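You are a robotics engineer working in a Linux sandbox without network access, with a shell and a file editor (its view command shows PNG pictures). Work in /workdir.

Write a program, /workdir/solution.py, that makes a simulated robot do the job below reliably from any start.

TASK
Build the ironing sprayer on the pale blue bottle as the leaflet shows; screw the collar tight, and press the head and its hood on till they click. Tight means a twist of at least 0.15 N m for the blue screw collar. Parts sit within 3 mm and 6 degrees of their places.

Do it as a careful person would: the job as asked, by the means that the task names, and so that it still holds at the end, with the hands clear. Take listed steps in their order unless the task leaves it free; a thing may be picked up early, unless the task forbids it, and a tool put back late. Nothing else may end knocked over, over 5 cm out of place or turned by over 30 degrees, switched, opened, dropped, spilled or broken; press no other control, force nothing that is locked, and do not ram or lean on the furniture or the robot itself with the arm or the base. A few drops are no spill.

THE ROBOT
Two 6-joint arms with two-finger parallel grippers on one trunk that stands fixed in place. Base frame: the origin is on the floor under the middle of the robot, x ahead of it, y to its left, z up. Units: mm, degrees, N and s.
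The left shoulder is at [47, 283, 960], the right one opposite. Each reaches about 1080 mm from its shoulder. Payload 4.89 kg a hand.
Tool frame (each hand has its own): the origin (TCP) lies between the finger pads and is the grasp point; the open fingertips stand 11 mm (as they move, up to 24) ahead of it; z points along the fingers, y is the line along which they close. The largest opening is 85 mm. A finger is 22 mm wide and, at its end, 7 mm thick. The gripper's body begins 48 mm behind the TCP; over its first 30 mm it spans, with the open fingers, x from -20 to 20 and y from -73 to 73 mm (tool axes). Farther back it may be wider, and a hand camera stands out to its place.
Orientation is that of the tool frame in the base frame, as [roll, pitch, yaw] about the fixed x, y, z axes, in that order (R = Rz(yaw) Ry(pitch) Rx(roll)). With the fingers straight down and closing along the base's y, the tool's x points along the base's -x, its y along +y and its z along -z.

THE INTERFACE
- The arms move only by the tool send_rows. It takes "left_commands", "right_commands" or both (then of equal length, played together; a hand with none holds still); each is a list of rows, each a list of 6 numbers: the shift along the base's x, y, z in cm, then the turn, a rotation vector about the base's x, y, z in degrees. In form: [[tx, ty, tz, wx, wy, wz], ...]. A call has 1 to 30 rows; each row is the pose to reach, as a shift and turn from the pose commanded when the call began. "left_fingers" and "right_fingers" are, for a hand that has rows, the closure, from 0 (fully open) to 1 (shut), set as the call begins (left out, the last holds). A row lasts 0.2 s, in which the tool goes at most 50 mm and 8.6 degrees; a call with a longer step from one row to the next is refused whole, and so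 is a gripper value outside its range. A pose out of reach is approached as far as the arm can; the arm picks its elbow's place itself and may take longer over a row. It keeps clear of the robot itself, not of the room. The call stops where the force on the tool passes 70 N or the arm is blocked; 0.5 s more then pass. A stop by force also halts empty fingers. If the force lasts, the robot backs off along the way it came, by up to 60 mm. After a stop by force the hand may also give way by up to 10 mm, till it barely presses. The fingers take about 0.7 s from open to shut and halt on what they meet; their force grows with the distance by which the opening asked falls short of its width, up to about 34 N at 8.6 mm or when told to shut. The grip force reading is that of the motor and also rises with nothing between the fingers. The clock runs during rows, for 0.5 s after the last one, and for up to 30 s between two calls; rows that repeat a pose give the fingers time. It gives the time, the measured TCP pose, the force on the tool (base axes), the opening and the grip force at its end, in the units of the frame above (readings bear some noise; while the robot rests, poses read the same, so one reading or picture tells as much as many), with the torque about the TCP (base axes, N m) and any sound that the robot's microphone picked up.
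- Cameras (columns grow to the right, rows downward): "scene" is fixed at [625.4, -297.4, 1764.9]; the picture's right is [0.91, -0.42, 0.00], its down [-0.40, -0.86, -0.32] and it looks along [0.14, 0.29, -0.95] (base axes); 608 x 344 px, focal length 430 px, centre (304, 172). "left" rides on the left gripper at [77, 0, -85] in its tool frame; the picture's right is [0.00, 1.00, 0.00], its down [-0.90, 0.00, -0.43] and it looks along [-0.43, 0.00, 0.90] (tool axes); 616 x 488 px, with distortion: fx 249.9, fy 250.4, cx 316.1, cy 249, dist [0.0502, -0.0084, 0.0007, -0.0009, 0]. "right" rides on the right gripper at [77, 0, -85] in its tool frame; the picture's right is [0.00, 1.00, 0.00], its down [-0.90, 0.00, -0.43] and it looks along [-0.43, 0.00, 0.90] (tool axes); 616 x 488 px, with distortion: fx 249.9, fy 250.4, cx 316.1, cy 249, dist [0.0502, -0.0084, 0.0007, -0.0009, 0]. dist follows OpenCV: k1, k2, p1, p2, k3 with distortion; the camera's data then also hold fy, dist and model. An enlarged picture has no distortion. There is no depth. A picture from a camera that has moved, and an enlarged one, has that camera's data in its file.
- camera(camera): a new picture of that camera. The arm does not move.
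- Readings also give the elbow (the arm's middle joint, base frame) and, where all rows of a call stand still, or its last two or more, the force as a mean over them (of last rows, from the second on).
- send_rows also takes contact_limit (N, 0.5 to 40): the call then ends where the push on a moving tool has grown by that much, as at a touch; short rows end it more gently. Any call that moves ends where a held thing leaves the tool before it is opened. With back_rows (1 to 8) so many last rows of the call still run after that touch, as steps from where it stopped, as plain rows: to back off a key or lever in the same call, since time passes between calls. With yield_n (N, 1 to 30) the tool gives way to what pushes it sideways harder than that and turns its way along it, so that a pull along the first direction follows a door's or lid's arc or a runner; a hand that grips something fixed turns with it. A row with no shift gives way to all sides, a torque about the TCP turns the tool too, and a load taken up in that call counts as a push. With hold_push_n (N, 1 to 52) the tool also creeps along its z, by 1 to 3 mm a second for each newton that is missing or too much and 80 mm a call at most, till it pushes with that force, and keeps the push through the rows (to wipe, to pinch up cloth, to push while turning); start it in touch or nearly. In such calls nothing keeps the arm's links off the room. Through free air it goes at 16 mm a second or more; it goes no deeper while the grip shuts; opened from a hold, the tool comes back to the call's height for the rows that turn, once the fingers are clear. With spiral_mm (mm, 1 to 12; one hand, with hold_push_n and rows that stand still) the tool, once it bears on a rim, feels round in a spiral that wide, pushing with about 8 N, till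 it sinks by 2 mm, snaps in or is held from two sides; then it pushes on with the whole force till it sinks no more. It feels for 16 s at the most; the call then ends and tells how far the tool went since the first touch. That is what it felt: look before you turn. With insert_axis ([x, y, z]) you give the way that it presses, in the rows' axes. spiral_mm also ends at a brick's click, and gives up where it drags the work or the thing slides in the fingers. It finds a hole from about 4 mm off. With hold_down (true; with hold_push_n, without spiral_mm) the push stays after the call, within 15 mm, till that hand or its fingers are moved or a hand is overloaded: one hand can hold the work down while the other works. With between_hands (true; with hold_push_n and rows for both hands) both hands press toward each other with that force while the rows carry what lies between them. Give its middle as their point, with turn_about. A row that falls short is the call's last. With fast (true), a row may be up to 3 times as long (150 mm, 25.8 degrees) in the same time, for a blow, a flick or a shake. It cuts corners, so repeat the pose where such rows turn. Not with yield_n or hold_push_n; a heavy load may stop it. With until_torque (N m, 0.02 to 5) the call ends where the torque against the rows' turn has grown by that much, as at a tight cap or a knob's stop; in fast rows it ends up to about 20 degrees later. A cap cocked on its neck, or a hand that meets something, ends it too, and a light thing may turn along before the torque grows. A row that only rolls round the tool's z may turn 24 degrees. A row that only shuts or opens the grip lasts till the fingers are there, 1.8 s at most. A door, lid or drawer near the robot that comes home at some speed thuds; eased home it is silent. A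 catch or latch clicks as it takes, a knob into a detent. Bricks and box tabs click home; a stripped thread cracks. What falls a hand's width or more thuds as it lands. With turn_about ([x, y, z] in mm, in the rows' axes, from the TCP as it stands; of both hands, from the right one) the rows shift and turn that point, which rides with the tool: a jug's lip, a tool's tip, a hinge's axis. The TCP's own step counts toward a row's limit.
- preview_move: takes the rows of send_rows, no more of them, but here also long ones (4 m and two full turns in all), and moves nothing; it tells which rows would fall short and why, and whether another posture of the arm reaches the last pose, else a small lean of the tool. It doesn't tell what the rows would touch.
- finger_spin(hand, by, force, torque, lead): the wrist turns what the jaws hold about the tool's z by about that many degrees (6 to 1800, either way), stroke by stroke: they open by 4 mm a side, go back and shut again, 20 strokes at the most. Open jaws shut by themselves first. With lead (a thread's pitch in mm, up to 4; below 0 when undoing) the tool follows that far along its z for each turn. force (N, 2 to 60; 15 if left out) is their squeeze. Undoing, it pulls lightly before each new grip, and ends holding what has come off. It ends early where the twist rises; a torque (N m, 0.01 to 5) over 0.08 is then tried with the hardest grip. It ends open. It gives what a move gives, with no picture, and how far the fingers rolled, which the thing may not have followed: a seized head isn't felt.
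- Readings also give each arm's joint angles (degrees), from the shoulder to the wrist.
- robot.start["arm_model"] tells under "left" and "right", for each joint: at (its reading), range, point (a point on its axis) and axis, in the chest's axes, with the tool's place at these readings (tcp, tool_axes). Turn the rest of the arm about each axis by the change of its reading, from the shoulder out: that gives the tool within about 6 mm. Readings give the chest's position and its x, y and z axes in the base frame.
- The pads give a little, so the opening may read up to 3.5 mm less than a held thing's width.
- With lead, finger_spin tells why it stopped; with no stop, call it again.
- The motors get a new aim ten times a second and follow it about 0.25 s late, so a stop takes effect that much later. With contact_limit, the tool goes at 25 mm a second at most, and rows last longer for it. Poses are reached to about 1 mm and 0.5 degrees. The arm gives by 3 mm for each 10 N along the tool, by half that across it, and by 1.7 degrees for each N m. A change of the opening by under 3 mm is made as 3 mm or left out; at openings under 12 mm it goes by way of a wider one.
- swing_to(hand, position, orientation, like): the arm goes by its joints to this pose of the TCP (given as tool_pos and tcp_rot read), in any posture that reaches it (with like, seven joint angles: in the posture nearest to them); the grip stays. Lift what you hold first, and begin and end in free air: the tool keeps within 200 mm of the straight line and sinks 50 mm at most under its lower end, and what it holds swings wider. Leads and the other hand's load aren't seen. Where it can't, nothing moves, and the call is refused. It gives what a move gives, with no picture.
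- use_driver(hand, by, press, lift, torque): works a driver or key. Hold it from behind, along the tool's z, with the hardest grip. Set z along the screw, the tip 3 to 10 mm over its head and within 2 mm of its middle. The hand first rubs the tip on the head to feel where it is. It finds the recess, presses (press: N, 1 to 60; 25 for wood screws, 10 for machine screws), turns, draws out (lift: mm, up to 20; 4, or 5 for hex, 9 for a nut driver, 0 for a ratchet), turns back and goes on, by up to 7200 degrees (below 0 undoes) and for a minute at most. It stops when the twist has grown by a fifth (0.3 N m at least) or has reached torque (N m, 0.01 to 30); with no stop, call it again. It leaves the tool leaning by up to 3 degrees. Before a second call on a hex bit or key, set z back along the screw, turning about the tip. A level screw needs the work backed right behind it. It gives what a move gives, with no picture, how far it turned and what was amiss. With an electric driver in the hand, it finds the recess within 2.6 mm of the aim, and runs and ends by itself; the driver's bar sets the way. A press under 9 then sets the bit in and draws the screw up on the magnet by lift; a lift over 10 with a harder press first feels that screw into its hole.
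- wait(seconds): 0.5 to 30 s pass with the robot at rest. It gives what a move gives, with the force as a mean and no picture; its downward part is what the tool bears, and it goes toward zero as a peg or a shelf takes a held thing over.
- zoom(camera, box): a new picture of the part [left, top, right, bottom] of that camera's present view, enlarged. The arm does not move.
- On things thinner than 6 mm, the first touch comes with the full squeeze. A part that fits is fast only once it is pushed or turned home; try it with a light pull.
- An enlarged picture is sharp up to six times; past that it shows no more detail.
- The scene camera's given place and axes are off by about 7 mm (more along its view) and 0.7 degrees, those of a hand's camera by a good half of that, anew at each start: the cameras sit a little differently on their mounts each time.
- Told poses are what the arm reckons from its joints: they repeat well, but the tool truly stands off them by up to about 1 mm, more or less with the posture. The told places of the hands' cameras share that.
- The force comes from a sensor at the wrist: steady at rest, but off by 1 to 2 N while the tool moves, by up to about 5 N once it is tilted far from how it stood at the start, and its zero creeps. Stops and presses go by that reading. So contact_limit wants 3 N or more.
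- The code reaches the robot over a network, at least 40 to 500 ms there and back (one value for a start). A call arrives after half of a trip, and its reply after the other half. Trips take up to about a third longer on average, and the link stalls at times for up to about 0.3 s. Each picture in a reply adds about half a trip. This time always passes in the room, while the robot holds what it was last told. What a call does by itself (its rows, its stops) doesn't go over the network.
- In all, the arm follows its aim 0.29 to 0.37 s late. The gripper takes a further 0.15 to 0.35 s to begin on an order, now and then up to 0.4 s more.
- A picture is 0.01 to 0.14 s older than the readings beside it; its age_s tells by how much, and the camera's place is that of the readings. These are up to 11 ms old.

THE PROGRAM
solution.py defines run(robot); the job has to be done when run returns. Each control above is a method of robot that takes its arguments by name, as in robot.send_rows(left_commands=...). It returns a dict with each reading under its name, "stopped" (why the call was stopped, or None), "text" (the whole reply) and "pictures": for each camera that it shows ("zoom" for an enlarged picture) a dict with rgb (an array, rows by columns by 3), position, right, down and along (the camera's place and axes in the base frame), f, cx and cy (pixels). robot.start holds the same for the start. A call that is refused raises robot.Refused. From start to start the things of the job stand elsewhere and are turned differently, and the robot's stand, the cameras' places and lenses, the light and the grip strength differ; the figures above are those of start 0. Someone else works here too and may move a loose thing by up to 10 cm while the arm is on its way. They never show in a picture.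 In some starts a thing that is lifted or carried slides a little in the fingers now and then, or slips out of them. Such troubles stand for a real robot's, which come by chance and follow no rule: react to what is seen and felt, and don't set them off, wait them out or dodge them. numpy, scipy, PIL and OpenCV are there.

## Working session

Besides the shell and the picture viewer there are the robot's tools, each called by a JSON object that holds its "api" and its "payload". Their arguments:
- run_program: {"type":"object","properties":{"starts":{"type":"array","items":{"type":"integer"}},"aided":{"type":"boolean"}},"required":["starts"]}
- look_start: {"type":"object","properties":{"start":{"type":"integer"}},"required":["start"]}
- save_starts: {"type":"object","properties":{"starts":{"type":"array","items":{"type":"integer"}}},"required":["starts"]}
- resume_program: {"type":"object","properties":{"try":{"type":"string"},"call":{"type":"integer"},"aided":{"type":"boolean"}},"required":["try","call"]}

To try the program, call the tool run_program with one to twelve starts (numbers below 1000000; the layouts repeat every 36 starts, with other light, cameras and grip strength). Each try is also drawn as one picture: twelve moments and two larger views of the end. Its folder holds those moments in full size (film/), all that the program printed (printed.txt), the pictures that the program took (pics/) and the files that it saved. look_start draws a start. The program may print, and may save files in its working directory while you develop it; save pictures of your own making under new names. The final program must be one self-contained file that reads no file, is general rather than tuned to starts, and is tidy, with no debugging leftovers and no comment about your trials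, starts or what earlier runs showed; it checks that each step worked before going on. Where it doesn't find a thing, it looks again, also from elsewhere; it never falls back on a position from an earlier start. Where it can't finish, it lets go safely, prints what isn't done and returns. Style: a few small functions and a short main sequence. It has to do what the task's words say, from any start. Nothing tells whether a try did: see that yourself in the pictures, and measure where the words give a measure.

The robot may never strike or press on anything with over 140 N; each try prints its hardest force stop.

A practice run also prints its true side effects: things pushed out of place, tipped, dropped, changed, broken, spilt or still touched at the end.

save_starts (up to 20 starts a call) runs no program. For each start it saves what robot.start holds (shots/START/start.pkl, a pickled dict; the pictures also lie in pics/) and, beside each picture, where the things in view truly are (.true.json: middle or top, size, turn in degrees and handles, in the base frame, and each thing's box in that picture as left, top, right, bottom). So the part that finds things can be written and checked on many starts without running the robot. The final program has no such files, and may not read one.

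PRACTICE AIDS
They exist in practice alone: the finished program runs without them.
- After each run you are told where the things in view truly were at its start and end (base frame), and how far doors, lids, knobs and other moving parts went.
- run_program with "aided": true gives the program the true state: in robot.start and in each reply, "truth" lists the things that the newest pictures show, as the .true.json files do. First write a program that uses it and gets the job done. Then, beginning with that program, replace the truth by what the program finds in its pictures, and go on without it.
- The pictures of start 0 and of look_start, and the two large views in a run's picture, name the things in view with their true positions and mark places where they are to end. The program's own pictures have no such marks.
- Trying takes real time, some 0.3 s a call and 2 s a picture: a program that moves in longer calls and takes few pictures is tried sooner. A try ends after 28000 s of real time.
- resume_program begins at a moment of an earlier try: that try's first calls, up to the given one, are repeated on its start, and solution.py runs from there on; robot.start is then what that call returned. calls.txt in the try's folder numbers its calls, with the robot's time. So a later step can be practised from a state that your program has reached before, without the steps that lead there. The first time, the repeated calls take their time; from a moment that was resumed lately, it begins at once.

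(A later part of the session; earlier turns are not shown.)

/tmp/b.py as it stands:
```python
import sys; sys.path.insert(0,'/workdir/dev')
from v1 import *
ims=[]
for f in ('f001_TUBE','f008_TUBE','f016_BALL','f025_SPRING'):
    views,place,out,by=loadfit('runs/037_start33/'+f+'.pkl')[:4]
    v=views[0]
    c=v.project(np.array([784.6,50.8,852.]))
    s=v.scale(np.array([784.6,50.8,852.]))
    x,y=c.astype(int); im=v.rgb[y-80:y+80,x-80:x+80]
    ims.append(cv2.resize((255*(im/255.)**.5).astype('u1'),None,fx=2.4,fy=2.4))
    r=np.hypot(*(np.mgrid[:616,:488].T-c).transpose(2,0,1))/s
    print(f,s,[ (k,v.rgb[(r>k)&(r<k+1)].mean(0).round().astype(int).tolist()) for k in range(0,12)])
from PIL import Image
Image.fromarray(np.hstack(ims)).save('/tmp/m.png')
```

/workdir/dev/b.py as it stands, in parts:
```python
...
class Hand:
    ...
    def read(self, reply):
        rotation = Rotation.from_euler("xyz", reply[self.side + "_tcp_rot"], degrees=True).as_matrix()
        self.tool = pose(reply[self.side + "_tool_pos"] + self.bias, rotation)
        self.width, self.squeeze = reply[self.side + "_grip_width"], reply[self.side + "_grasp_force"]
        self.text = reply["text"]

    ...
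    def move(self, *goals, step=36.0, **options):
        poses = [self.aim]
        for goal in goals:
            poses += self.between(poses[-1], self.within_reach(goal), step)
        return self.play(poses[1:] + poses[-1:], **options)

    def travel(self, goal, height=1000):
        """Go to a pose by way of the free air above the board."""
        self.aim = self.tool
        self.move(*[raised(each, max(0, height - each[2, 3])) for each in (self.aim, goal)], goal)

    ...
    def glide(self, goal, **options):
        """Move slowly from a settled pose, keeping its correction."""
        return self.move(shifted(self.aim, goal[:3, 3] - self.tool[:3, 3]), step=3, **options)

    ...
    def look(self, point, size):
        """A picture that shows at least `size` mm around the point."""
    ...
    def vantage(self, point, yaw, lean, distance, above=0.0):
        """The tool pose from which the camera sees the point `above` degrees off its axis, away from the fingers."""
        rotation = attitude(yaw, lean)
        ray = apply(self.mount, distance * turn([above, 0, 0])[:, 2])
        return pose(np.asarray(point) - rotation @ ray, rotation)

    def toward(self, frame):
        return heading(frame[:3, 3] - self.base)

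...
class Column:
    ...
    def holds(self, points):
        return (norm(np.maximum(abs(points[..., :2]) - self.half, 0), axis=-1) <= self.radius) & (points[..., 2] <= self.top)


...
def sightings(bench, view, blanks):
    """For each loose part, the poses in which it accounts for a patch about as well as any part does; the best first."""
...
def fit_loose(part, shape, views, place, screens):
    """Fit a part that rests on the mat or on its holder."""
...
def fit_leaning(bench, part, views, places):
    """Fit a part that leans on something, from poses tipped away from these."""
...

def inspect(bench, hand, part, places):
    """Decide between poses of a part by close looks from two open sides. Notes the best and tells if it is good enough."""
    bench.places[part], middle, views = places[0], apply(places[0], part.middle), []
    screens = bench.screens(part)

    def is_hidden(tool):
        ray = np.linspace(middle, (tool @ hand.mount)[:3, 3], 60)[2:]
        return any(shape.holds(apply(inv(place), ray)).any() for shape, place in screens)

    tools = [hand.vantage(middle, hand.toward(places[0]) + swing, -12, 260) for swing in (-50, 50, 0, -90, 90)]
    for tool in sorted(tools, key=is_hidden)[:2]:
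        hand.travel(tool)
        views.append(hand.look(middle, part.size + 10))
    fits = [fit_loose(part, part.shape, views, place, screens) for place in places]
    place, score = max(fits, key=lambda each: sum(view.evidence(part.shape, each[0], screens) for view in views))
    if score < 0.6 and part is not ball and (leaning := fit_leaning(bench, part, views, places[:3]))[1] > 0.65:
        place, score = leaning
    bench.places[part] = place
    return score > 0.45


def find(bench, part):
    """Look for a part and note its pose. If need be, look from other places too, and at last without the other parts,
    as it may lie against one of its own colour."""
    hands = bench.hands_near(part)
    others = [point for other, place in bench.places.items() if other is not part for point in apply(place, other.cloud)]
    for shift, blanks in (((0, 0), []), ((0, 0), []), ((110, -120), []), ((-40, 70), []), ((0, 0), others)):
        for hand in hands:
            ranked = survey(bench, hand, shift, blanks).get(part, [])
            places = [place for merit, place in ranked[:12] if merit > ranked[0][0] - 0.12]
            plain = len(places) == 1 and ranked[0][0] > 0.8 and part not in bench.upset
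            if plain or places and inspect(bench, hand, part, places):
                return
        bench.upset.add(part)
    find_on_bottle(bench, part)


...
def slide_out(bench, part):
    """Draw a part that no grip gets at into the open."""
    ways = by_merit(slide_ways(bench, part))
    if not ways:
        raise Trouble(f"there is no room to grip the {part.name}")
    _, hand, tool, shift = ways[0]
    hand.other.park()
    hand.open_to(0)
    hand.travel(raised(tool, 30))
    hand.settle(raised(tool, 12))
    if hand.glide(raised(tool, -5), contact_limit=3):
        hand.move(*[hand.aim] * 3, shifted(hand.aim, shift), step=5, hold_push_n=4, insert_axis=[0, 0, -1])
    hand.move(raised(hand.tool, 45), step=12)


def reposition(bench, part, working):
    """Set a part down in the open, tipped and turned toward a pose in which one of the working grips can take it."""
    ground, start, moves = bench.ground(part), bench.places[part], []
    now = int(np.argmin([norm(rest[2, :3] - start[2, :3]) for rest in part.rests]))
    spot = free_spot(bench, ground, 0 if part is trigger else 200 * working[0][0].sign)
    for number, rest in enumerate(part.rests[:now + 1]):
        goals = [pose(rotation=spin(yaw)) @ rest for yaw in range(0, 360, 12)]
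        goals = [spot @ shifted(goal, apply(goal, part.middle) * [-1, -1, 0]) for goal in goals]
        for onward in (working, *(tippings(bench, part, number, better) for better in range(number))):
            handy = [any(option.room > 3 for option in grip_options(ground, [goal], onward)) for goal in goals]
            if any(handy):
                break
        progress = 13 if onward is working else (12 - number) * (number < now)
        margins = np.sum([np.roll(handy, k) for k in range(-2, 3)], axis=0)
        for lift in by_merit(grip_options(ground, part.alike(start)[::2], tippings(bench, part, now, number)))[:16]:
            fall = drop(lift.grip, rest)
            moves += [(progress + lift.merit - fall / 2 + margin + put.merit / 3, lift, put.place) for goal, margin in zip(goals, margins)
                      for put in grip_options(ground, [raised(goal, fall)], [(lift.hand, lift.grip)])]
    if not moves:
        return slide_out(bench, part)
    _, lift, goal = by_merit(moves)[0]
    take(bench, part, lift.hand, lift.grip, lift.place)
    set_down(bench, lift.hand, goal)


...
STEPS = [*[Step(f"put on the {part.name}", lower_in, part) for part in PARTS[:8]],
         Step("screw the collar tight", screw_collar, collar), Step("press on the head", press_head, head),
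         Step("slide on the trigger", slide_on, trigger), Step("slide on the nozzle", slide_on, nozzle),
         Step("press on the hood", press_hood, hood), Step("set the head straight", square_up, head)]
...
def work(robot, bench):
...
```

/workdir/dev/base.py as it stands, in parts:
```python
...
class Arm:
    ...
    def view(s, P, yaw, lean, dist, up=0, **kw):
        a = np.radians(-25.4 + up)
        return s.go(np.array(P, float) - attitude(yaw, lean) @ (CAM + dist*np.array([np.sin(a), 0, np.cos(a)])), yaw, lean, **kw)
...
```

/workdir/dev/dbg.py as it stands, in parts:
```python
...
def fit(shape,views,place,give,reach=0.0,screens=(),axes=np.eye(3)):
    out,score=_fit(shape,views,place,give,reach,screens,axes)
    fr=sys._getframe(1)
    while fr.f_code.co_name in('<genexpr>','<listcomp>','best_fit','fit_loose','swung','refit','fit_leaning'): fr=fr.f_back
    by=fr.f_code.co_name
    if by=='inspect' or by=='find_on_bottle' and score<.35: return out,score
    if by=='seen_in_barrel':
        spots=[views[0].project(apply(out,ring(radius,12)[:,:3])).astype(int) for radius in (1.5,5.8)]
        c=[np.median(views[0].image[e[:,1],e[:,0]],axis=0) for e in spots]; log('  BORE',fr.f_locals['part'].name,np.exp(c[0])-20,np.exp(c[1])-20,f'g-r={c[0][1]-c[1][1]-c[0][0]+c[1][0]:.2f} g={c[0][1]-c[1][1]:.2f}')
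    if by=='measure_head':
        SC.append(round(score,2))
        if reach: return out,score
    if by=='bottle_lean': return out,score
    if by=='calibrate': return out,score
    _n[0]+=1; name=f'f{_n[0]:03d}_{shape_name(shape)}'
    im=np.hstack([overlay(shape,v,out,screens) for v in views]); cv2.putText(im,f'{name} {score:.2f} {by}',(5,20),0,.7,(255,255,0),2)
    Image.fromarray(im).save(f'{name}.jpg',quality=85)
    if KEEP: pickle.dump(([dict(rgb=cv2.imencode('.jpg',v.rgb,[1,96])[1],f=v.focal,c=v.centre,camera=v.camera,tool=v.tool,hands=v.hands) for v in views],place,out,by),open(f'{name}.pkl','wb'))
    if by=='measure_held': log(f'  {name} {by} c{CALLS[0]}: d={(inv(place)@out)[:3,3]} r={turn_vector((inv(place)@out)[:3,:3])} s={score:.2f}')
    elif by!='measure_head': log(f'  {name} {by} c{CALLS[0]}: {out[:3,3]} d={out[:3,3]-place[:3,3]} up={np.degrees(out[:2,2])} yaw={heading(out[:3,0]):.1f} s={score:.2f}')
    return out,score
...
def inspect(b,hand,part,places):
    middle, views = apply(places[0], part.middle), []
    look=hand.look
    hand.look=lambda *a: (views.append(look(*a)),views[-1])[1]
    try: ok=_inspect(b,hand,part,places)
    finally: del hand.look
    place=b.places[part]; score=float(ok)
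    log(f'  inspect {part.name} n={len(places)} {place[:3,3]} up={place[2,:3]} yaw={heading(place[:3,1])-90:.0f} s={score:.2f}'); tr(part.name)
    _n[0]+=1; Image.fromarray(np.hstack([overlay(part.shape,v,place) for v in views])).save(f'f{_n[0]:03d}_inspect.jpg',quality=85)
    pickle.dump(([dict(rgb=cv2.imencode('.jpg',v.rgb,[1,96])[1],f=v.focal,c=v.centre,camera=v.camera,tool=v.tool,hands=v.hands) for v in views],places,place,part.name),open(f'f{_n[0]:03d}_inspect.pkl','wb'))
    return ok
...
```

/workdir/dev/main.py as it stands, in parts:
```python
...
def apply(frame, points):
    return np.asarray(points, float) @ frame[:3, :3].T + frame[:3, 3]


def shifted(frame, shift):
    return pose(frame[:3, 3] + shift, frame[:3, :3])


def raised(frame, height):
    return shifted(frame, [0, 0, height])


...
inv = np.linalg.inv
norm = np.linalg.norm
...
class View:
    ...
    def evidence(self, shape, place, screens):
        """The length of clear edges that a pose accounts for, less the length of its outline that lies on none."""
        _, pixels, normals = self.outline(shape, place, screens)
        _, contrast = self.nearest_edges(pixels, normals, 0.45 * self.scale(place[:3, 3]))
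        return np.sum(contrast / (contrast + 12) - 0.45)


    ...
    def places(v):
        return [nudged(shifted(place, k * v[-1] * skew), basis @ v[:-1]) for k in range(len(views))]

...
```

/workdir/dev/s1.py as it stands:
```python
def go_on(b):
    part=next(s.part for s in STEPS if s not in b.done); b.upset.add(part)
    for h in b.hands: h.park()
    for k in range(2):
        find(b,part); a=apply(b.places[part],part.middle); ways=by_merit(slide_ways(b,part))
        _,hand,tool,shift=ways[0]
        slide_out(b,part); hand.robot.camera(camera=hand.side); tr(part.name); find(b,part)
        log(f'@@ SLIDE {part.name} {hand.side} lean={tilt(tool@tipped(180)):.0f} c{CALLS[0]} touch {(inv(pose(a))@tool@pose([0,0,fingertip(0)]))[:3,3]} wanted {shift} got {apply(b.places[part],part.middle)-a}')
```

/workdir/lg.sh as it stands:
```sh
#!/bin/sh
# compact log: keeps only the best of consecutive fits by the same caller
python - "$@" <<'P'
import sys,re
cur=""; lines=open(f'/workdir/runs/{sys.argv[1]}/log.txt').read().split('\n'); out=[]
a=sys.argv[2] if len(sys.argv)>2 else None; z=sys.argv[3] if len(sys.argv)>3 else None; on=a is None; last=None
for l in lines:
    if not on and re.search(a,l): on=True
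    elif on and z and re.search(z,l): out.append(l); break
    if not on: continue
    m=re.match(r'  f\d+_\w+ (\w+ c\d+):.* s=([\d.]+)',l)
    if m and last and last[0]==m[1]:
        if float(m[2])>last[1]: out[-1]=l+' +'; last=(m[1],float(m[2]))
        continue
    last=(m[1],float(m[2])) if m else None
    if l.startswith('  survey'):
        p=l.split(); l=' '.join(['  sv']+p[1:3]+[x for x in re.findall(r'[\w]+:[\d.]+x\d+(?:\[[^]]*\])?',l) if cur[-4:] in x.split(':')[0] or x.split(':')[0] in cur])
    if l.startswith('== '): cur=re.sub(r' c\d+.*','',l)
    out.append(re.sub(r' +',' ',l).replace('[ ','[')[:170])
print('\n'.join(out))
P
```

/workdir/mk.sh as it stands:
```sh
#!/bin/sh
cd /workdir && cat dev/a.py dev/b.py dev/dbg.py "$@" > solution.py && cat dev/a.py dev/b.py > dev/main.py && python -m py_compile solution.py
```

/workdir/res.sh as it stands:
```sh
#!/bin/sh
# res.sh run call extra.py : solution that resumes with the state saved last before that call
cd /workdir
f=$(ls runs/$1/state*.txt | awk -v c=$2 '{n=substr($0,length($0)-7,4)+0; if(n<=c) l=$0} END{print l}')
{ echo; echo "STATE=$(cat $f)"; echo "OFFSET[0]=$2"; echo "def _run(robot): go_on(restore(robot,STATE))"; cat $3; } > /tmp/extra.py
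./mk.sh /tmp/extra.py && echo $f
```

{"api": "resume_program", "payload": {"try": "052_start117", "call": 169, "aided": true}}

```text
start 117: the program ran to its end; ended at 436 s after 43 calls; force stops 0; side effects: none; picture: runs/054_start117/film.png
truly, at the start (base frame, mm): black neck seal middle [715.0, 260.0, 774.0], turned -90.0 degrees; white pump barrel middle [650.0, 221.0, 788.0], turned 77.0 degrees; long dip tube middle [715.0, 390.0, 802.0], turned -90.0 degrees; steel valve ball middle [820.0, 270.0, 782.0], turned -90.0 degrees; steel return spring middle [753.0, 184.0, 774.0], turned -91.0 degrees; green pump piston middle [799.0, 299.0, 785.0], turned -132.0 degrees; yellow guide bush middle [715.0, 40.0, 774.0], turned -90.0 degrees; blue trigger middle [825.0, 31.0, 806.0], turned -90.0 degrees; red spray nozzle middle [825.0, -55.0, 784.0], turned -90.0 degrees; blue screw collar middle [763.0, -72.0, 773.0], turned 147.0 degrees; white spray head middle [715.0, -109.0, 789.0], turned -90.0 degrees; blue head hood middle [710.0, -216.0, 773.0], turned 45.0 degrees
truly, at the end (base frame, mm): white pump barrel middle [835.0, 150.0, 867.0], turned 81.0 degrees; steel valve ball middle [854.0, 265.0, 766.0], turned -43.0 degrees; steel return spring middle [753.0, 184.0, 774.0], turned -91.0 degrees; green pump piston middle [799.0, 299.0, 785.0], turned -132.0 degrees; yellow guide bush middle [715.0, 40.0, 774.0], turned -90.0 degrees; blue trigger middle [825.0, 31.0, 806.0], turned -90.0 degrees; red spray nozzle middle [825.0, -55.0, 784.0], turned -90.0 degrees; blue screw collar middle [763.0, -72.0, 773.0], turned 147.0 degrees; white spray head middle [715.0, -109.0, 789.0], turned -90.0 degrees; blue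 head hood middle [710.0, -216.0, 773.0], turned 45.0 degrees; pale blue sprayer bottle middle [835.0, 150.0, 824.0], turned -90.0 degrees; sprayer work board middle [790.0, 150.0, 794.0], turned -90.0 degrees; sprayer leaflet middle [1160.0, 150.0, 883.0], turned -90.0 degrees; top left built-in cupboard drawer middle [809.0, 462.0, 556.0], slid to 0.0 (shut 0.0, open 353.0)
truly, parts that move: top left built-in cupboard drawer slides from 0 (shut) to 353 (open) mm: 0 at the start, 0 to 0 on the way, 0 at the end
```

```bash
cd /workdir; ./lg.sh 054_start117 | grep -v ' sv '; grep 'slide_out' runs/054_start117/trace.txt | cut -c1-200
```

```text
 inspect ball n=1 [869.31 269.02 761.13] up=[0. 0. 1.] yaw=0 s=1.00
 T steel valve ball [869.0, 269.0, 766.0] -74.0 130 [760.0, 773.0]
 [13 send_rows t=361.1] stopped in row 6 (left hand): contact
 T steel valve ball [862.0, 267.0, 766.0] -106.0 46 [759.0, 774.0]
 inspect ball n=1 [862.59 267.5 760.88] up=[0. 0. 1.] yaw=0 s=1.00
 T steel valve ball [862.0, 267.0, 766.0] -106.0 46 [759.0, 774.0]
@@ SLIDE ball left lean=20 c22 touch [-1.49 -10.48 7.36] wanted [-72.44 -19.41 0. ] got [-6.72 -1.52 -0.25]
 inspect ball n=1 [862.5 267.94 761.25] up=[0. 0. 1.] yaw=0 s=1.00
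 T steel valve ball [862.0, 267.0, 766.0] -106.0 46 [759.0, 774.0]
 [34 send_rows t=414.0] stopped in row 6 (left hand): contact
 T steel valve ball [854.0, 265.0, 766.0] -43.0 122 [759.0, 773.0]
 inspect ball n=1 [854.03 264.97 760.81] up=[0. 0. 1.] yaw=0 s=1.00
 T steel valve ball [854.0, 265.0, 766.0] -43.0 122 [759.0, 773.0]
@@ SLIDE ball left lean=20 c43 touch [-1.49 -10.48 7.36] wanted [-72.44 -19.41 0. ] got [-8.47 -2.97 -0.43]
end c43 251s

8 open_to<slide_out left n=2 [820.7, 225.1, 901.3] [-179.9, 11.9, -140.6] F=[-0.2, 0.0, 0.3] T=[-0.04, -0.01, 0.04] w=0.0 g=31.7
11 settle<slide_out left n=2 [868.5, 266.2, 807.5] [179.9, -20.2, -100.0] F=[0.4, -0.2, 0.0] T=[0.06, 0.13, -0.02] w=0.0 g=31.7
12 settle<slide_out left n=2 [869.9, 267.2, 806.4] [179.9, -20.2, -100.0] F=[0.1, -0.3, 0.1] T=[0.06, 0.11, 0.0] w=0.0 g=31.6
14 move<slide_out left n=20 [797.1, 247.4, 787.6] [-179.9, -19.6, -100.1] F=[3.4, 1.1, 5.3] T=[0.11, 0.12, -0.05] w=0.0 g=28.8
15 move<slide_out left n=5 [796.4, 247.9, 822.3] [-179.5, -19.2, -100.2] F=[0.2, 0.0, -0.5] T=[-0.02, 0.13, -0.03] w=0.0 g=31.2
29 open_to<slide_out left n=2 [813.0, 223.6, 902.4] [-179.9, 12.1, -140.8] F=[-0.1, 0.1, 0.2] T=[-0.04, -0.03, -0.01] w=0.0 g=31.0
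32 settle<slide_out left n=2 [862.4, 265.9, 806.9] [179.8, -20.1, -100.0] F=[0.1, -0.2, 0.3] T=[0.08, 0.13, 0.0] w=0.0 g=31.4
33 settle<slide_out left n=2 [862.3, 265.1, 807.9] [-179.6, -20.1, -100.2] F=[0.3, -0.2, -0.5] T=[0.02, 0.18, -0.01] w=0.0 g=31.5
35 move<slide_out left n=20 [790.4, 246.7, 787.7] [-179.5, -20.0, -100.3] F=[2.8, 1.1, 4.0] T=[0.02, 0.14, -0.03] w=0.0 g=29.1
36 move<slide_out left n=5 [790.6, 246.6, 822.4] [-179.6, -20.1, -100.2] F=[0.5, -0.1, -0.4] T=[0.0, 0.18, -0.04] w=0.0 g=31.7
```

```bash
cd /workdir
python - <<'P'
s=open('dev/b.py').read()
old=s[s.index("    if hand.glide(raised(tool, -5), contact_limit=3):"):s.index("def reposition")]
new='''    hand.glide(raised(tool, -8), contact_limit=3)
    hand.move(raised(hand.aim, -1.5), shifted(hand.aim, shift - [0, 0, 2.5]), step=4, contact_limit=14)
    hand.move(raised(hand.aim, 45), step=12)


'''
s=s.replace(old,new)
open('dev/b.py','w').write(s)
P
./res.sh 052_start117 169 dev/s1.py
```

```text
runs/052_start117/state0163.txt
```

{"api": "resume_program", "payload": {"try": "052_start117", "call": 169, "aided": true}}

```text
start 117: the program ran to its end; ended at 436 s after 42 calls; force stops 0; side effects: none; picture: runs/055_start117/film.png
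truly, at the start (base frame, mm): black neck seal middle [715.0, 260.0, 774.0], turned -90.0 degrees; white pump barrel middle [650.0, 221.0, 788.0], turned 77.0 degrees; long dip tube middle [715.0, 390.0, 802.0], turned -90.0 degrees; steel valve ball middle [820.0, 270.0, 782.0], turned -90.0 degrees; steel return spring middle [753.0, 184.0, 774.0], turned -91.0 degrees; green pump piston middle [799.0, 299.0, 785.0], turned -132.0 degrees; yellow guide bush middle [715.0, 40.0, 774.0], turned -90.0 degrees; blue trigger middle [825.0, 31.0, 806.0], turned -90.0 degrees; red spray nozzle middle [825.0, -55.0, 784.0], turned -90.0 degrees; blue screw collar middle [763.0, -72.0, 773.0], turned 147.0 degrees; white spray head middle [715.0, -109.0, 789.0], turned -90.0 degrees; blue head hood middle [710.0, -216.0, 773.0], turned 45.0 degrees
truly, at the end (base frame, mm): black neck seal middle [835.0, 150.0, 885.0], turned -60.0 degrees; white pump barrel middle [835.0, 150.0, 867.0], turned 81.0 degrees; steel valve ball middle [854.0, 264.0, 766.0], turned -69.0 degrees; steel return spring middle [753.0, 184.0, 774.0], turned -91.0 degrees; green pump piston middle [799.0, 299.0, 785.0], turned -132.0 degrees; yellow guide bush middle [715.0, 40.0, 774.0], turned -90.0 degrees; blue trigger middle [825.0, 31.0, 806.0], turned -90.0 degrees; red spray nozzle middle [825.0, -55.0, 784.0], turned -90.0 degrees; blue screw collar middle [763.0, -72.0, 773.0], turned 147.0 degrees; white spray head middle [715.0, -109.0, 789.0], turned -90.0 degrees; blue head hood middle [710.0, -216.0, 773.0], turned 45.0 degrees; pale blue sprayer bottle middle [835.0, 150.0, 824.0], turned -90.0 degrees; sprayer work board middle [790.0, 150.0, 794.0], turned -90.0 degrees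; sprayer leaflet middle [1160.0, 150.0, 883.0], turned -90.0 degrees; top left built-in cupboard drawer middle [809.0, 462.0, 556.0], slid to 0.0 (shut 0.0, open 353.0)
truly, parts that move: top left built-in cupboard drawer slides from 0 (shut) to 353 (open) mm: 0 at the start, 0 to 0 on the way, 0 at the end
```

```bash
cd /workdir; ./lg.sh 055_start117 | grep -v ' sv '; grep 'slide_out' runs/055_start117/trace.txt | cut -c1-200; ./res.sh 052_start137 198 dev/s1.py
```

```text
 inspect ball n=1 [869.58 268.53 760.87] up=[0. 0. 1.] yaw=0 s=1.00
 T steel valve ball [869.0, 269.0, 766.0] -74.0 130 [760.0, 773.0]
 [13 send_rows t=361.4] stopped in row 6 (left hand): contact
 T steel valve ball [861.0, 266.0, 766.0] -86.0 30 [760.0, 773.0]
 inspect ball n=1 [861.37 266.46 761.18] up=[0. 0. 1.] yaw=0 s=1.00
 T steel valve ball [861.0, 266.0, 766.0] -86.0 30 [760.0, 773.0]
@@ SLIDE ball left lean=20 c22 touch [-1.5 -9.88 7.36] wanted [-72.44 -19.41 0. ] got [-8.21 -2.06 0.31]
 inspect ball n=1 [861.58 266.22 760.95] up=[0. 0. 1.] yaw=0 s=1.00
 T steel valve ball [861.0, 266.0, 766.0] -86.0 30 [760.0, 773.0]
 [33 send_rows t=413.5] stopped in row 6 (left hand): contact
 T steel valve ball [854.0, 264.0, 766.0] -69.0 98 [760.0, 773.0]
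 inspect ball n=1 [854.8 264.21 761. ] up=[0. 0. 1.] yaw=0 s=1.00
 T steel valve ball [854.0, 264.0, 766.0] -69.0 98 [760.0, 773.0]
@@ SLIDE ball left lean=20 c42 touch [-1.49 -10.48 7.36] wanted [-72.44 -19.41 0. ] got [-6.78 -2.02 0.05]
end c42 82s

8 open_to<slide_out left n=2 [820.0, 224.4, 901.3] [-179.7, 12.1, -140.4] F=[-0.3, 0.1, 0.4] T=[-0.03, -0.05, 0.01] w=0.0 g=30.8
11 settle<slide_out left n=2 [869.0, 266.5, 807.2] [-180.0, -19.6, -99.8] F=[0.3, -0.3, -0.1] T=[0.07, 0.14, -0.03] w=0.0 g=31.0
12 settle<slide_out left n=2 [869.9, 266.4, 807.0] [-180.0, -20.2, -100.3] F=[-0.1, -0.1, -0.1] T=[0.04, 0.1, 0.0] w=0.0 g=31.3
14 move<slide_out left n=21 [797.5, 248.2, 793.3] [-180.0, -20.1, -100.3] F=[0.3, -0.1, 0.1] T=[0.05, 0.13, -0.03] w=0.0 g=32.2
15 move<slide_out left n=5 [797.2, 247.3, 838.5] [-180.0, -20.1, -100.3] F=[0.0, 0.0, -0.6] T=[0.0, 0.09, -0.01] w=0.0 g=31.7
29 open_to<slide_out left n=2 [811.1, 222.6, 901.8] [-179.7, 11.8, -140.8] F=[0.2, -0.2, 0.0] T=[0.02, 0.0, 0.03] w=0.0 g=31.2
32 settle<slide_out left n=2 [861.2, 263.8, 806.8] [179.8, -19.7, -100.1] F=[0.4, -0.2, -0.2] T=[0.05, 0.15, 0.0] w=0.0 g=30.8
34 move<slide_out left n=21 [789.3, 244.6, 793.3] [179.9, -20.2, -100.2] F=[0.3, 0.0, -0.1] T=[0.05, 0.17, -0.04] w=0.0 g=30.7
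35 move<slide_out left n=5 [789.1, 244.4, 838.9] [179.9, -20.2, -100.2] F=[0.4, 0.1, -0.3] T=[0.0, 0.17, -0.03] w=0.0 g=30.9
runs/052_start137/state0192.txt
```

{"api": "resume_program", "payload": {"try": "052_start137", "call": 198, "aided": true}}

```text
start 137: the program ran to its end; ended at 505 s after 45 calls; force stops 0; side effects: none; picture: runs/056_start137/film.png
truly, at the start (base frame, mm): black neck seal middle [815.0, 110.0, 774.0], turned -90.0 degrees; white pump barrel middle [752.0, -138.0, 788.0], turned 77.0 degrees; long dip tube middle [815.0, 240.0, 802.0], turned -90.0 degrees; steel return spring middle [901.0, -53.0, 774.0], turned -150.0 degrees; green pump piston middle [864.0, 36.0, 785.0], turned 79.0 degrees; yellow guide bush middle [815.0, -110.0, 774.0], turned -90.0 degrees; blue trigger middle [925.0, -119.0, 806.0], turned -90.0 degrees; red spray nozzle middle [925.0, -205.0, 784.0], turned -90.0 degrees; blue screw collar middle [815.0, -180.0, 773.0], turned -90.0 degrees; white spray head middle [815.0, -259.0, 789.0], turned -90.0 degrees; blue head hood middle [881.0, -218.0, 773.0], turned 96.0 degrees
truly, at the end (base frame, mm): white pump barrel middle [934.0, 0.0, 867.0], turned 75.0 degrees; steel return spring middle [838.0, -43.0, 768.0], turned -90.0 degrees; green pump piston middle [864.0, 36.0, 785.0], turned 79.0 degrees; yellow guide bush middle [815.0, -110.0, 774.0], turned -90.0 degrees; blue trigger middle [925.0, -119.0, 806.0], turned -90.0 degrees; red spray nozzle middle [925.0, -205.0, 784.0], turned -90.0 degrees; blue screw collar middle [815.0, -180.0, 773.0], turned -90.0 degrees; white spray head middle [815.0, -259.0, 789.0], turned -90.0 degrees; blue head hood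 middle [881.0, -218.0, 773.0], turned 96.0 degrees; pale blue sprayer bottle middle [935.0, 0.0, 824.0], turned -90.0 degrees; sprayer work board middle [890.0, 0.0, 794.0], turned -90.0 degrees
truly, parts that move: top left built-in cupboard drawer slides from 0 (shut) to 353 (open) mm: 0 at the start, 0 to 0 on the way, 0 at the end; left built-in cupboard door turns from 0 (shut) to 108 (open) degrees: 0 at the start, 0 to 0 on the way, 0 at the end
```

```bash
cd /workdir; ./lg.sh 056_start137 | grep -v ' sv '; grep 'slide_out' runs/056_start137/trace.txt | cut -c1-200
```

```text
 inspect spring n=2 [888.93 -51.32 767.75] up=[-1. 0. -0.01] yaw=-202 s=1.00
 T steel return spring [877.0, -47.0, 768.0] -111.0 90 [760.0, 776.0]
 [14 send_rows t=431.1] stopped in row 6 (right hand): contact
 T steel return spring [855.0, -43.0, 774.0] -20.0 180 [762.0, 786.0]
 inspect spring n=1 [855.68 -42.69 761.99] up=[0. 0. 1.] yaw=0 s=1.00
 T steel return spring [855.0, -43.0, 774.0] -20.0 180 [762.0, 786.0]
@@ SLIDE spring right lean=0 c24 touch [-8.34 1.08 5.63] wanted [-75. 0. 0.] got [-22.21 4.17 6.23]
 inspect spring n=1 [855.49 -42.69 762.38] up=[0. 0. 1.] yaw=0 s=1.00
 T steel return spring [855.0, -43.0, 774.0] -20.0 180 [762.0, 786.0]
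 [36 send_rows t=483.9] stopped in row 7 (right hand): contact
 T steel return spring [838.0, -43.0, 768.0] -90.0 90 [760.0, 776.0]
 inspect spring n=3 [825.42 -42.5 767.87] up=[-1. -0. 0.] yaw=0 s=1.00
 T steel return spring [838.0, -43.0, 768.0] -90.0 90 [760.0, 776.0]
@@ SLIDE spring right lean=0 c45 touch [-5.1 -1.5 11.7] wanted [-75. 0. 0.] got [-17.97 0.23 -6.39]
end c45 89s

8 open_to<slide_out right n=2 [856.0, -116.4, 911.1] [-179.9, 11.8, -105.0] F=[0.3, -0.4, 0.9] T=[0.05, 0.08, 0.0] w=0.0 g=21.5
12 settle<slide_out right n=2 [870.3, -47.0, 811.2] [179.8, -0.2, 0.2] F=[0.0, -0.4, -0.1] T=[0.04, 0.01, 0.01] w=0.0 g=21.3
13 settle<slide_out right n=2 [869.4, -46.7, 810.2] [-180.0, 0.3, -0.3] F=[0.5, -0.5, 0.4] T=[0.05, 0.08, 0.0] w=0.0 g=21.3
15 move<slide_out right n=21 [795.7, -46.7, 797.5] [-180.0, 0.3, -0.3] F=[0.8, -0.1, 0.5] T=[0.02, 0.11, 0.01] w=0.0 g=21.0
16 move<slide_out right n=5 [795.2, -46.8, 842.2] [-180.0, 0.3, -0.3] F=[-0.2, -0.2, -0.2] T=[0.03, -0.02, 0.01] w=0.0 g=21.0
31 open_to<slide_out right n=2 [833.9, -112.9, 917.8] [-179.8, 12.0, -104.8] F=[0.9, -1.0, 0.3] T=[0.14, 0.14, 0.03] w=0.0 g=20.7
34 settle<slide_out right n=2 [850.4, -45.4, 823.3] [-179.9, 0.0, -99.9] F=[-0.3, -0.2, 0.9] T=[0.03, -0.01, 0.02] w=0.0 g=20.7
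35 settle<slide_out right n=2 [851.9, -44.7, 823.3] [179.7, 0.1, -100.3] F=[0.2, -0.2, 1.0] T=[0.0, 0.04, 0.02] w=0.0 g=20.6
37 move<slide_out right n=21 [776.0, -45.2, 808.0] [179.8, 0.1, -100.3] F=[1.0, -0.3, 0.6] T=[0.04, 0.14, 0.02] w=0.0 g=20.8
38 move<slide_out right n=5 [775.5, -45.3, 853.1] [179.7, 0.1, -100.3] F=[0.7, -0.3, -0.5] T=[0.06, 0.1, 0.01] w=0.0 g=20.9
```

```bash
cd /workdir; ./lg.sh 052_start116 'DROP trigger' | head -60; ls runs/052_start116/*inspect.pkl
```

```text
@@ DROP trigger row 4/13 at [-9.84 -107.52 209.78]
 [474 send_rows t=907.4] heard: thud
 T blue trigger [966.0, -82.0, 770.0] -126.0 89 [761.0, 778.0]
!! slide_on c478: dropped on purpose
@@ trouble dropped on purpose
== stand_back c478 1021s
== slide_on trigger c485 1027s
 heading 41.0
 sv 14 right trigger:0.59x1[38, -148]
 inspect trigger n=1 [976.63 -98.67 770.76] up=[-0.01 -0. -1. ] yaw=8 s=0.00
 T blue trigger [966.0, -82.0, 770.0] -126.0 89 [761.0, 778.0]
 sv 15 left
 sv 16 right trigger:0.58x1[38, -148]
 inspect trigger n=1 [976.2 -98.69 770.81] up=[-0.01 -0.01 -1. ] yaw=9 s=0.00
 T blue trigger [966.0, -82.0, 770.0] -126.0 89 [761.0, 778.0]
 sv 17 left
 sv 18 right trigger:0.58x2[53, -152]
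 inspect trigger n=2 [986.43 -101.33 770.6 ] up=[-0.03 -1. -0.01] yaw=-28 s=0.00
 T blue trigger [966.0, -82.0, 770.0] -126.0 89 [761.0, 778.0]
 sv 19 left
 sv 20 right
 sv 21 left
 sv 22 right trigger:0.57x1[38, -148]
 inspect trigger n=1 [976.9 -99.05 769.99] up=[-0.02 -0. -1. ] yaw=1 s=0.00
 T blue trigger [966.0, -82.0, 770.0] -126.0 89 [761.0, 778.0]
 sv 23 left
== find_on_bottle trigger c530 1182s
 HEAD c536 [0.2 -0.33 0.7 ] nod=1.9 roll=-0.4 yaw=41.0 slack {} [0.86, 0.86, 0.86]
 f079_TRIGGER find_on_bottle c538: [945.68 57.39 930.85] d=[-5.9 -6.46 -0.32] up=[-8.97 -7.66] yaw=41.6 s=0.42
!! find_on_bottle c538: the trigger was not found
!! slide_on c538: the trigger was not found
@@ trouble the trigger was not found
== stand_back c538 1221s
== slide_on trigger c544 1239s
 heading 41.0
 sv 24 right trigger:0.59x2[38, -148]
 inspect trigger n=2 [968.35 -93.92 770.13] up=[-0. 0. -1.] yaw=-18 s=0.00
 T blue trigger [966.0, -82.0, 770.0] -126.0 89 [761.0, 778.0]
 sv 25 left
 sv 26 right trigger:0.58x1[39, -148]
 inspect trigger n=1 [976.29 -98.53 770.63] up=[-0. -0.02 -1. ] yaw=15 s=0.00
 T blue trigger [966.0, -82.0, 770.0] -126.0 89 [761.0, 778.0]
 sv 27 left
 sv 28 right trigger:0.59x2[52, -151]
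 inspect trigger n=2 [986.97 -101.51 771.24] up=[-0. -1. -0.] yaw=28 s=0.00
 T blue trigger [966.0, -82.0, 770.0] -126.0 89 [761.0, 778.0]
 sv 29 left
 sv 30 right
 sv 31 left
 sv 32 right trigger:0.59x1[38, -148]
 inspect trigger n=1 [976.91 -99.01 770.74] up=[-0.01 0.01 -1. ] yaw=2 s=0.00
 T blue trigger [966.0, -82.0, 770.0] -126.0 89 [761.0, 778.0]
 sv 33 left
== find_on_bottle trigger c589 1388s
 HEAD c595 [0.12 -0.52 0.93] nod=2.0 roll=-0.4 yaw=41.0 slack {} [0.85, 0.85, 0.85]
 f085_TRIGGER find_on_bottle c597: [949.18 60.68 928.03] d=[-2.32 -2.99 -3.35] up=[2.22 2.75] yaw=42.1 s=0.43
!! find_on_bottle c597: the trigger was not found
!! slide_on c597: the trigger was not found
@@ trouble the trigger was not found
== stand_back c597 1419s
runs/052_start116/f005_inspect.pkl
runs/052_start116/f068_inspect.pkl
runs/052_start116/f074_inspect.pkl
runs/052_start116/f075_inspect.pkl
runs/052_start116/f076_inspect.pkl
runs/052_start116/f077_inspect.pkl
runs/052_start116/f080_inspect.pkl
runs/052_start116/f081_inspect.pkl
runs/052_start116/f082_inspect.pkl
runs/052_start116/f083_inspect.pkl
runs/052_start116/f088_inspect.pkl
runs/052_start116/f089_inspect.pkl
runs/052_start116/f090_inspect.pkl
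runs/052_start116/f091_inspect.pkl
runs/052_start116/f092_inspect.pkl
runs/052_start116/f108_inspect.pkl
runs/052_start116/f114_inspect.pkl
runs/052_start116/f116_inspect.pklException ignored on flushing sys.stdout:
BrokenPipeError: [Errno 32] Broken pipe
```

```bash
cd /workdir
python - <<'P'
s=open('dev/b.py').read()
old=s[s.index("def inspect(bench"):s.index("def find(bench, part)")]
new='''def inspect(bench, hand, part, places):
    """Decide between poses of a part by close looks from two open sides. Notes the best and tells if it is good enough.
    If none fits, the part may have been half hidden before, or it may lean on something."""
    bench.places[part], middle, views, wide_views = places[0], apply(places[0], part.middle), [], []
    screens = bench.screens(part)

    def is_hidden(tool):
        ray = np.linspace(middle, (tool @ hand.mount)[:3, 3], 60)[2:]
        return any(shape.holds(apply(inv(place), ray)).any() for shape, place in screens)

    def best_of(places):
        fits = [fit_loose(part, part.shape, views, place, screens) for place in places]
        return max(fits, key=lambda each: sum(view.evidence(part.shape, each[0], screens) for view in views))

    tools = [hand.vantage(middle, hand.toward(places[0]) + swing, -12, 260) for swing in (-50, 50, 0, -90, 90)]
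    for tool in sorted(tools, key=is_hidden)[:2]:
        hand.travel(tool)
        views.append(hand.look(middle, part.size + 10))
        wide_views.append(hand.look(middle, 215))
    place, score = best_of(places)
    if score < 0.6:
        seen = [each for view in wide_views for _, each in sightings(bench, view, ()).get(part, [])[:6]]
        place, score = best_of([place] + [each for each in seen if norm(apply(each, part.middle) - middle) < 35])
    if score < 0.6 and part is not ball and (leaning := fit_leaning(bench, part, views, [place, *places[:2]]))[1] > 0.65:
        place, score = leaning
    bench.places[part] = place
    return score > 0.45


'''
s=s.replace(old,new)
open('dev/b.py','w').write(s)
s=open('dev/dbg.py').read()
s=s.replace("    place=b.places[part]; score=float(ok)\n","    place=b.places[part]; score=float(ok); views=views[::2]\n")
s=s.replace("'refit','fit_leaning')","'refit','fit_leaning','best_of')")
open('dev/dbg.py','w').write(s)
P
cat > dev/w2.py <<'P'
def go_on(b):
    b.upset.add(next(s.part for s in STEPS if s not in b.done)); work(b.left.robot,b)
P
./res.sh 052_start116 485 dev/w2.py
```

```text
runs/052_start116/state0485.txt
```

{"api": "resume_program", "payload": {"try": "052_start116", "call": 485, "aided": true}}

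```text
start 116: the program ran to its end; ended at 1688 s after 345 calls; force stops 0; side effects: none; picture: runs/057_start116/film.png
truly, at the start (base frame, mm): black neck seal middle [815.0, 160.0, 774.0], turned -90.0 degrees; white pump barrel middle [737.0, 156.0, 788.0], turned 72.0 degrees; long dip tube middle [815.0, 290.0, 802.0], turned -90.0 degrees; steel return spring middle [884.0, 24.0, 774.0], turned -95.0 degrees; green pump piston middle [866.0, 126.0, 785.0], turned -57.0 degrees; yellow guide bush middle [815.0, -60.0, 774.0], turned -90.0 degrees; blue trigger middle [925.0, -69.0, 806.0], turned -90.0 degrees; red spray nozzle middle [925.0, -155.0, 784.0], turned -90.0 degrees; blue screw collar middle [846.0, -144.0, 773.0], turned 103.0 degrees; white spray head middle [815.0, -209.0, 789.0], turned -90.0 degrees; blue head hood middle [896.0, -297.0, 773.0], turned 32.0 degrees
truly, at the end (base frame, mm): black neck seal middle [935.0, 50.0, 885.0], turned -33.0 degrees; white pump barrel middle [935.0, 50.0, 867.0], turned 80.0 degrees; long dip tube middle [935.0, 50.0, 813.0], turned -103.0 degrees; steel return spring middle [935.0, 49.0, 865.0], turned -73.0 degrees; green pump piston middle [935.0, 50.0, 900.0], turned -9.0 degrees; yellow guide bush middle [935.0, 50.0, 892.0], turned -96.0 degrees; blue trigger middle [936.0, 76.0, 911.0], turned -91.0 degrees; red spray nozzle middle [936.0, 86.0, 931.0], turned -91.0 degrees; blue screw collar middle [935.0, 50.0, 888.0], turned 136.0 degrees; white spray head middle [935.0, 61.0, 927.0], turned -91.0 degrees; blue head hood middle [935.0, 46.0, 934.0], turned -91.0 degrees
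truly, parts that move: top left built-in cupboard drawer slides from 0 (shut) to 353 (open) mm: 0 at the start, 0 to 0 on the way, 0 at the end; left built-in cupboard door turns from 0 (shut) to 108 (open) degrees: 0 at the start, 0 to 0 on the way, 0 at the end
Trouble: the trigger is not where it was seen
The sprayer is built.
```

```bash
cd /workdir; ./lg.sh 057_start116 | head -70
```

```text
== slide_on trigger c0 665s
 heading 41.0
 sv 1 right trigger:0.59x2[38, -148]
 inspect trigger n=2 [979.38 -96.47 771.09] up=[-0. 1. 0.01] yaw=27 s=1.00
 T blue trigger [966.0, -82.0, 770.0] -126.0 89 [761.0, 778.0]
== reposition trigger c8 686s
 take trigger right [] w=21.0s yaw=9 lean=20 room=3
 f002_TRIGGER take c11: [979.38 -97.25 771.02] d=[-0.01 -0.78 -0.08] up=[47.11 -32.6 ] yaw=55.3 s=0.91
 [23 send_rows t=982.2] stopped in row 7 (right hand): contact
 set down [-131.45 5.97 7.8 ] up=[0. 1. 0.]
 sv 4 left trigger:0.85x2[-139, -3]
 inspect trigger n=2 [796.83 46.84 771.12] up=[0.02 1. 0.03] yaw=-182 s=1.00
 T blue trigger [784.0, 32.0, 770.0] -29.0 89 [761.0, 778.0]
== reposition trigger c34 746s
 take trigger left [] w=9.0 yaw=61 lean=37 room=8
  f005_TRIGGER take c37: [794.55  51.25 771.18] d=[-1.23  3.55  0.06] up=[24.42 51.79] yaw=154.8 s=0.26 +
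!! reposition c37: the trigger is not where it was seen
!! slide_on c37: the trigger is not where it was seen
== stand_back c37 756s
== slide_on trigger c43 763s
 heading 41.0
 sv 5 left trigger:0.89x2[-117, 69]
 inspect trigger n=1 [819.31 121.09 770.79] up=[0.01 1. 0.03] yaw=-181 s=1.00
 T blue trigger [809.0, 104.0, 770.0] -19.0 89 [761.0, 778.0]
== reposition trigger c51 776s
 take trigger left [] w=9.0 yaw=71 lean=37 room=8
 f010_TRIGGER take c54: [819.12 119.95 771.39] d=[-0.2 -1.14 0.6 ] up=[19.33 53.92] yaw=160.3 s=0.83
 [65 send_rows t=1078.0] stopped in row 7 (left hand): contact
 set down [-147.26 3.05 7.8 ] up=[-0. 0. -1.]
 sv 6 left trigger:0.88x2[-150, 1]
 inspect trigger n=1 [786.78 54.02 770.63] up=[-0. 0. -1.] yaw=47 s=1.00
 T blue trigger [784.0, 51.0, 789.0] 47.0 180 [762.0, 817.0]
== reposition trigger c76 820s
 take trigger left [] w=15.0 yaw=-133 lean=56 room=8
  f013_TRIGGER take c80: [786.79  53.55 770.74] d=[ 0.22 -0.65  0.11] up=[-0.63  0.3 ] yaw=-131.8 s=0.68 +
 set down [-159.72 -16.83 6.14] up=[0.99 0. 0.14]
 sv 7 left trigger:0.86x4[-159, -17]
 inspect trigger n=3 [775.61 34.96 769.28] up=[0.99 -0.01 0.14] yaw=61 s=1.00
 T blue trigger [786.0, 52.0, 770.0] -120.0 82 [757.0, 783.0]
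 heading 89.0
 HEAD c110 [-0.29 -0.55 0.62] nod=1.8 roll=-0.4 yaw=40.9 slack {} [0.89, 0.89, 0.89]
== handle_head c110 880s
 HEAD c130 [-0.3 -0.02 1.18] nod=-0.7 roll=-0.3 yaw=89.2 slack {} [0.86, 0.86, 0.86]
 T blue trigger [786.0, 52.0, 770.0] -120.0 82 [757.0, 783.0]
 T red spray nozzle [924.0, -155.0, 784.0] -90.0 0 [776.0, 792.0]
 T white spray head [935.0, 61.0, 927.0] -91.0 1 [913.0, 941.0]
 T blue head hood [895.0, -297.0, 773.0] 32.0 0 [762.0, 785.0]
 T pale blue sprayer bottle [935.0, 50.0, 824.0] -90.0 0 [762.0, 887.0]
 take trigger left [3] w=16.0 yaw=61 lean=37 room=8
 f020_TRIGGER take c134: [775.05 33.64 769.58] d=[-0.56 -1.32 0.3 ] up=[-27.91 -49.5 ] yaw=61.3 s=0.91
 HEAD c147 [-0.13 0.11 0.93] nod=-0.5 roll=0.1 yaw=88.9 slack {} [0.87, 0.86, 0.87]
  f023_grp measure_held c149: d=[-1.11 -0.25  1.93] r=[0.02 1.72 0.01] s=0.78 +
 offset [64.23 0.3 60.51]
 lean -0.28
 HEAD c153 [-0.11 0.06 0.94] nod=-0.6 roll=-0.4 yaw=89.1 slack {} [0.9, 0.91, 0.9]
 f034_grp measure_held c155: d=[0.45 0.04 -0.55] r=[0.11 -0.32 0.17] s=0.75
 offset [30.53 -0.41 0.5 ]
 lean -0.3
 HEAD c162 [-0.1 -0.27 1.06] nod=-0.8 roll=-0.5 yaw=89.9 slack {} [0.93, 0.93, 0.93]
 f046_grp measure_held c164: d=[-0.02 0.21 0.04] r=[0.11 -0.03 0.09] s=0.73
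 offset [18.77 0.15 0.21]
 lean -0.24
 HEAD c168 [0.31 0.24 0.85] nod=-0.2 roll=-0.8 yaw=89.9 slack {} [0.87, 0.88, 0.88]
 f058_grp measure_held c170: d=[-0.4 -0.31 0.6 ] r=[-0.04 -0.18 -0.01] s=0.76
 offset [8.41 -0.22 -0.73]
 lean -0.27
 HEAD c174 [0.02 -0.82 1.25] nod=-2.6 roll=-0.9 yaw=89.7 slack {} [0.87, 0.87, 0.87]
  f072_grp measure_held c176: d=[ 0.39  0.12 -0.57] r=[ 0.03 -2.43  0.03] s=0.79 +
 offset [0.89 -0.48 0.41]
== slide_on nozzle c178 1050s
```

```bash
cd /workdir; cat dev/a.py dev/b.py | awk '{l=length($0); if(l>120)a++; if(l>130)b++; if(l>140)c++} END{print a,b,c,NR}'; python -m pyflakes --version; python -m black --version; python -m ruff --version; python --version; cat dev/a.py dev/b.py | awk 'length($0)>120{print NR": "length($0)}' | tr '\n' ' '
```

```text
44 16 1 1535
Python 3.13.15
140: 121 141: 123 198: 124 208: 125 214: 140 292: 125 338: 126 415: 124 433: 136 586: 125 607: 140 641: 135 642: 134 643: 128 646: 135 651: 122 652: 123 654: 131 655: 136 672: 129 685: 121 717: 122 718: 122 722: 135 726: 131 739: 128 773: 123 827: 121 895: 121 905: 121 938: 142 961: 129 1050: 137 1064: 121 1072: 133 1117: 138 1154: 126 1201: 130 1327: 136 1338: 125 1344: 122 1397: 124 1415: 131 1431: 121 
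python3.13: No module named pyflakes
python3.13: No module named black
python3.13: No module named ruff
```

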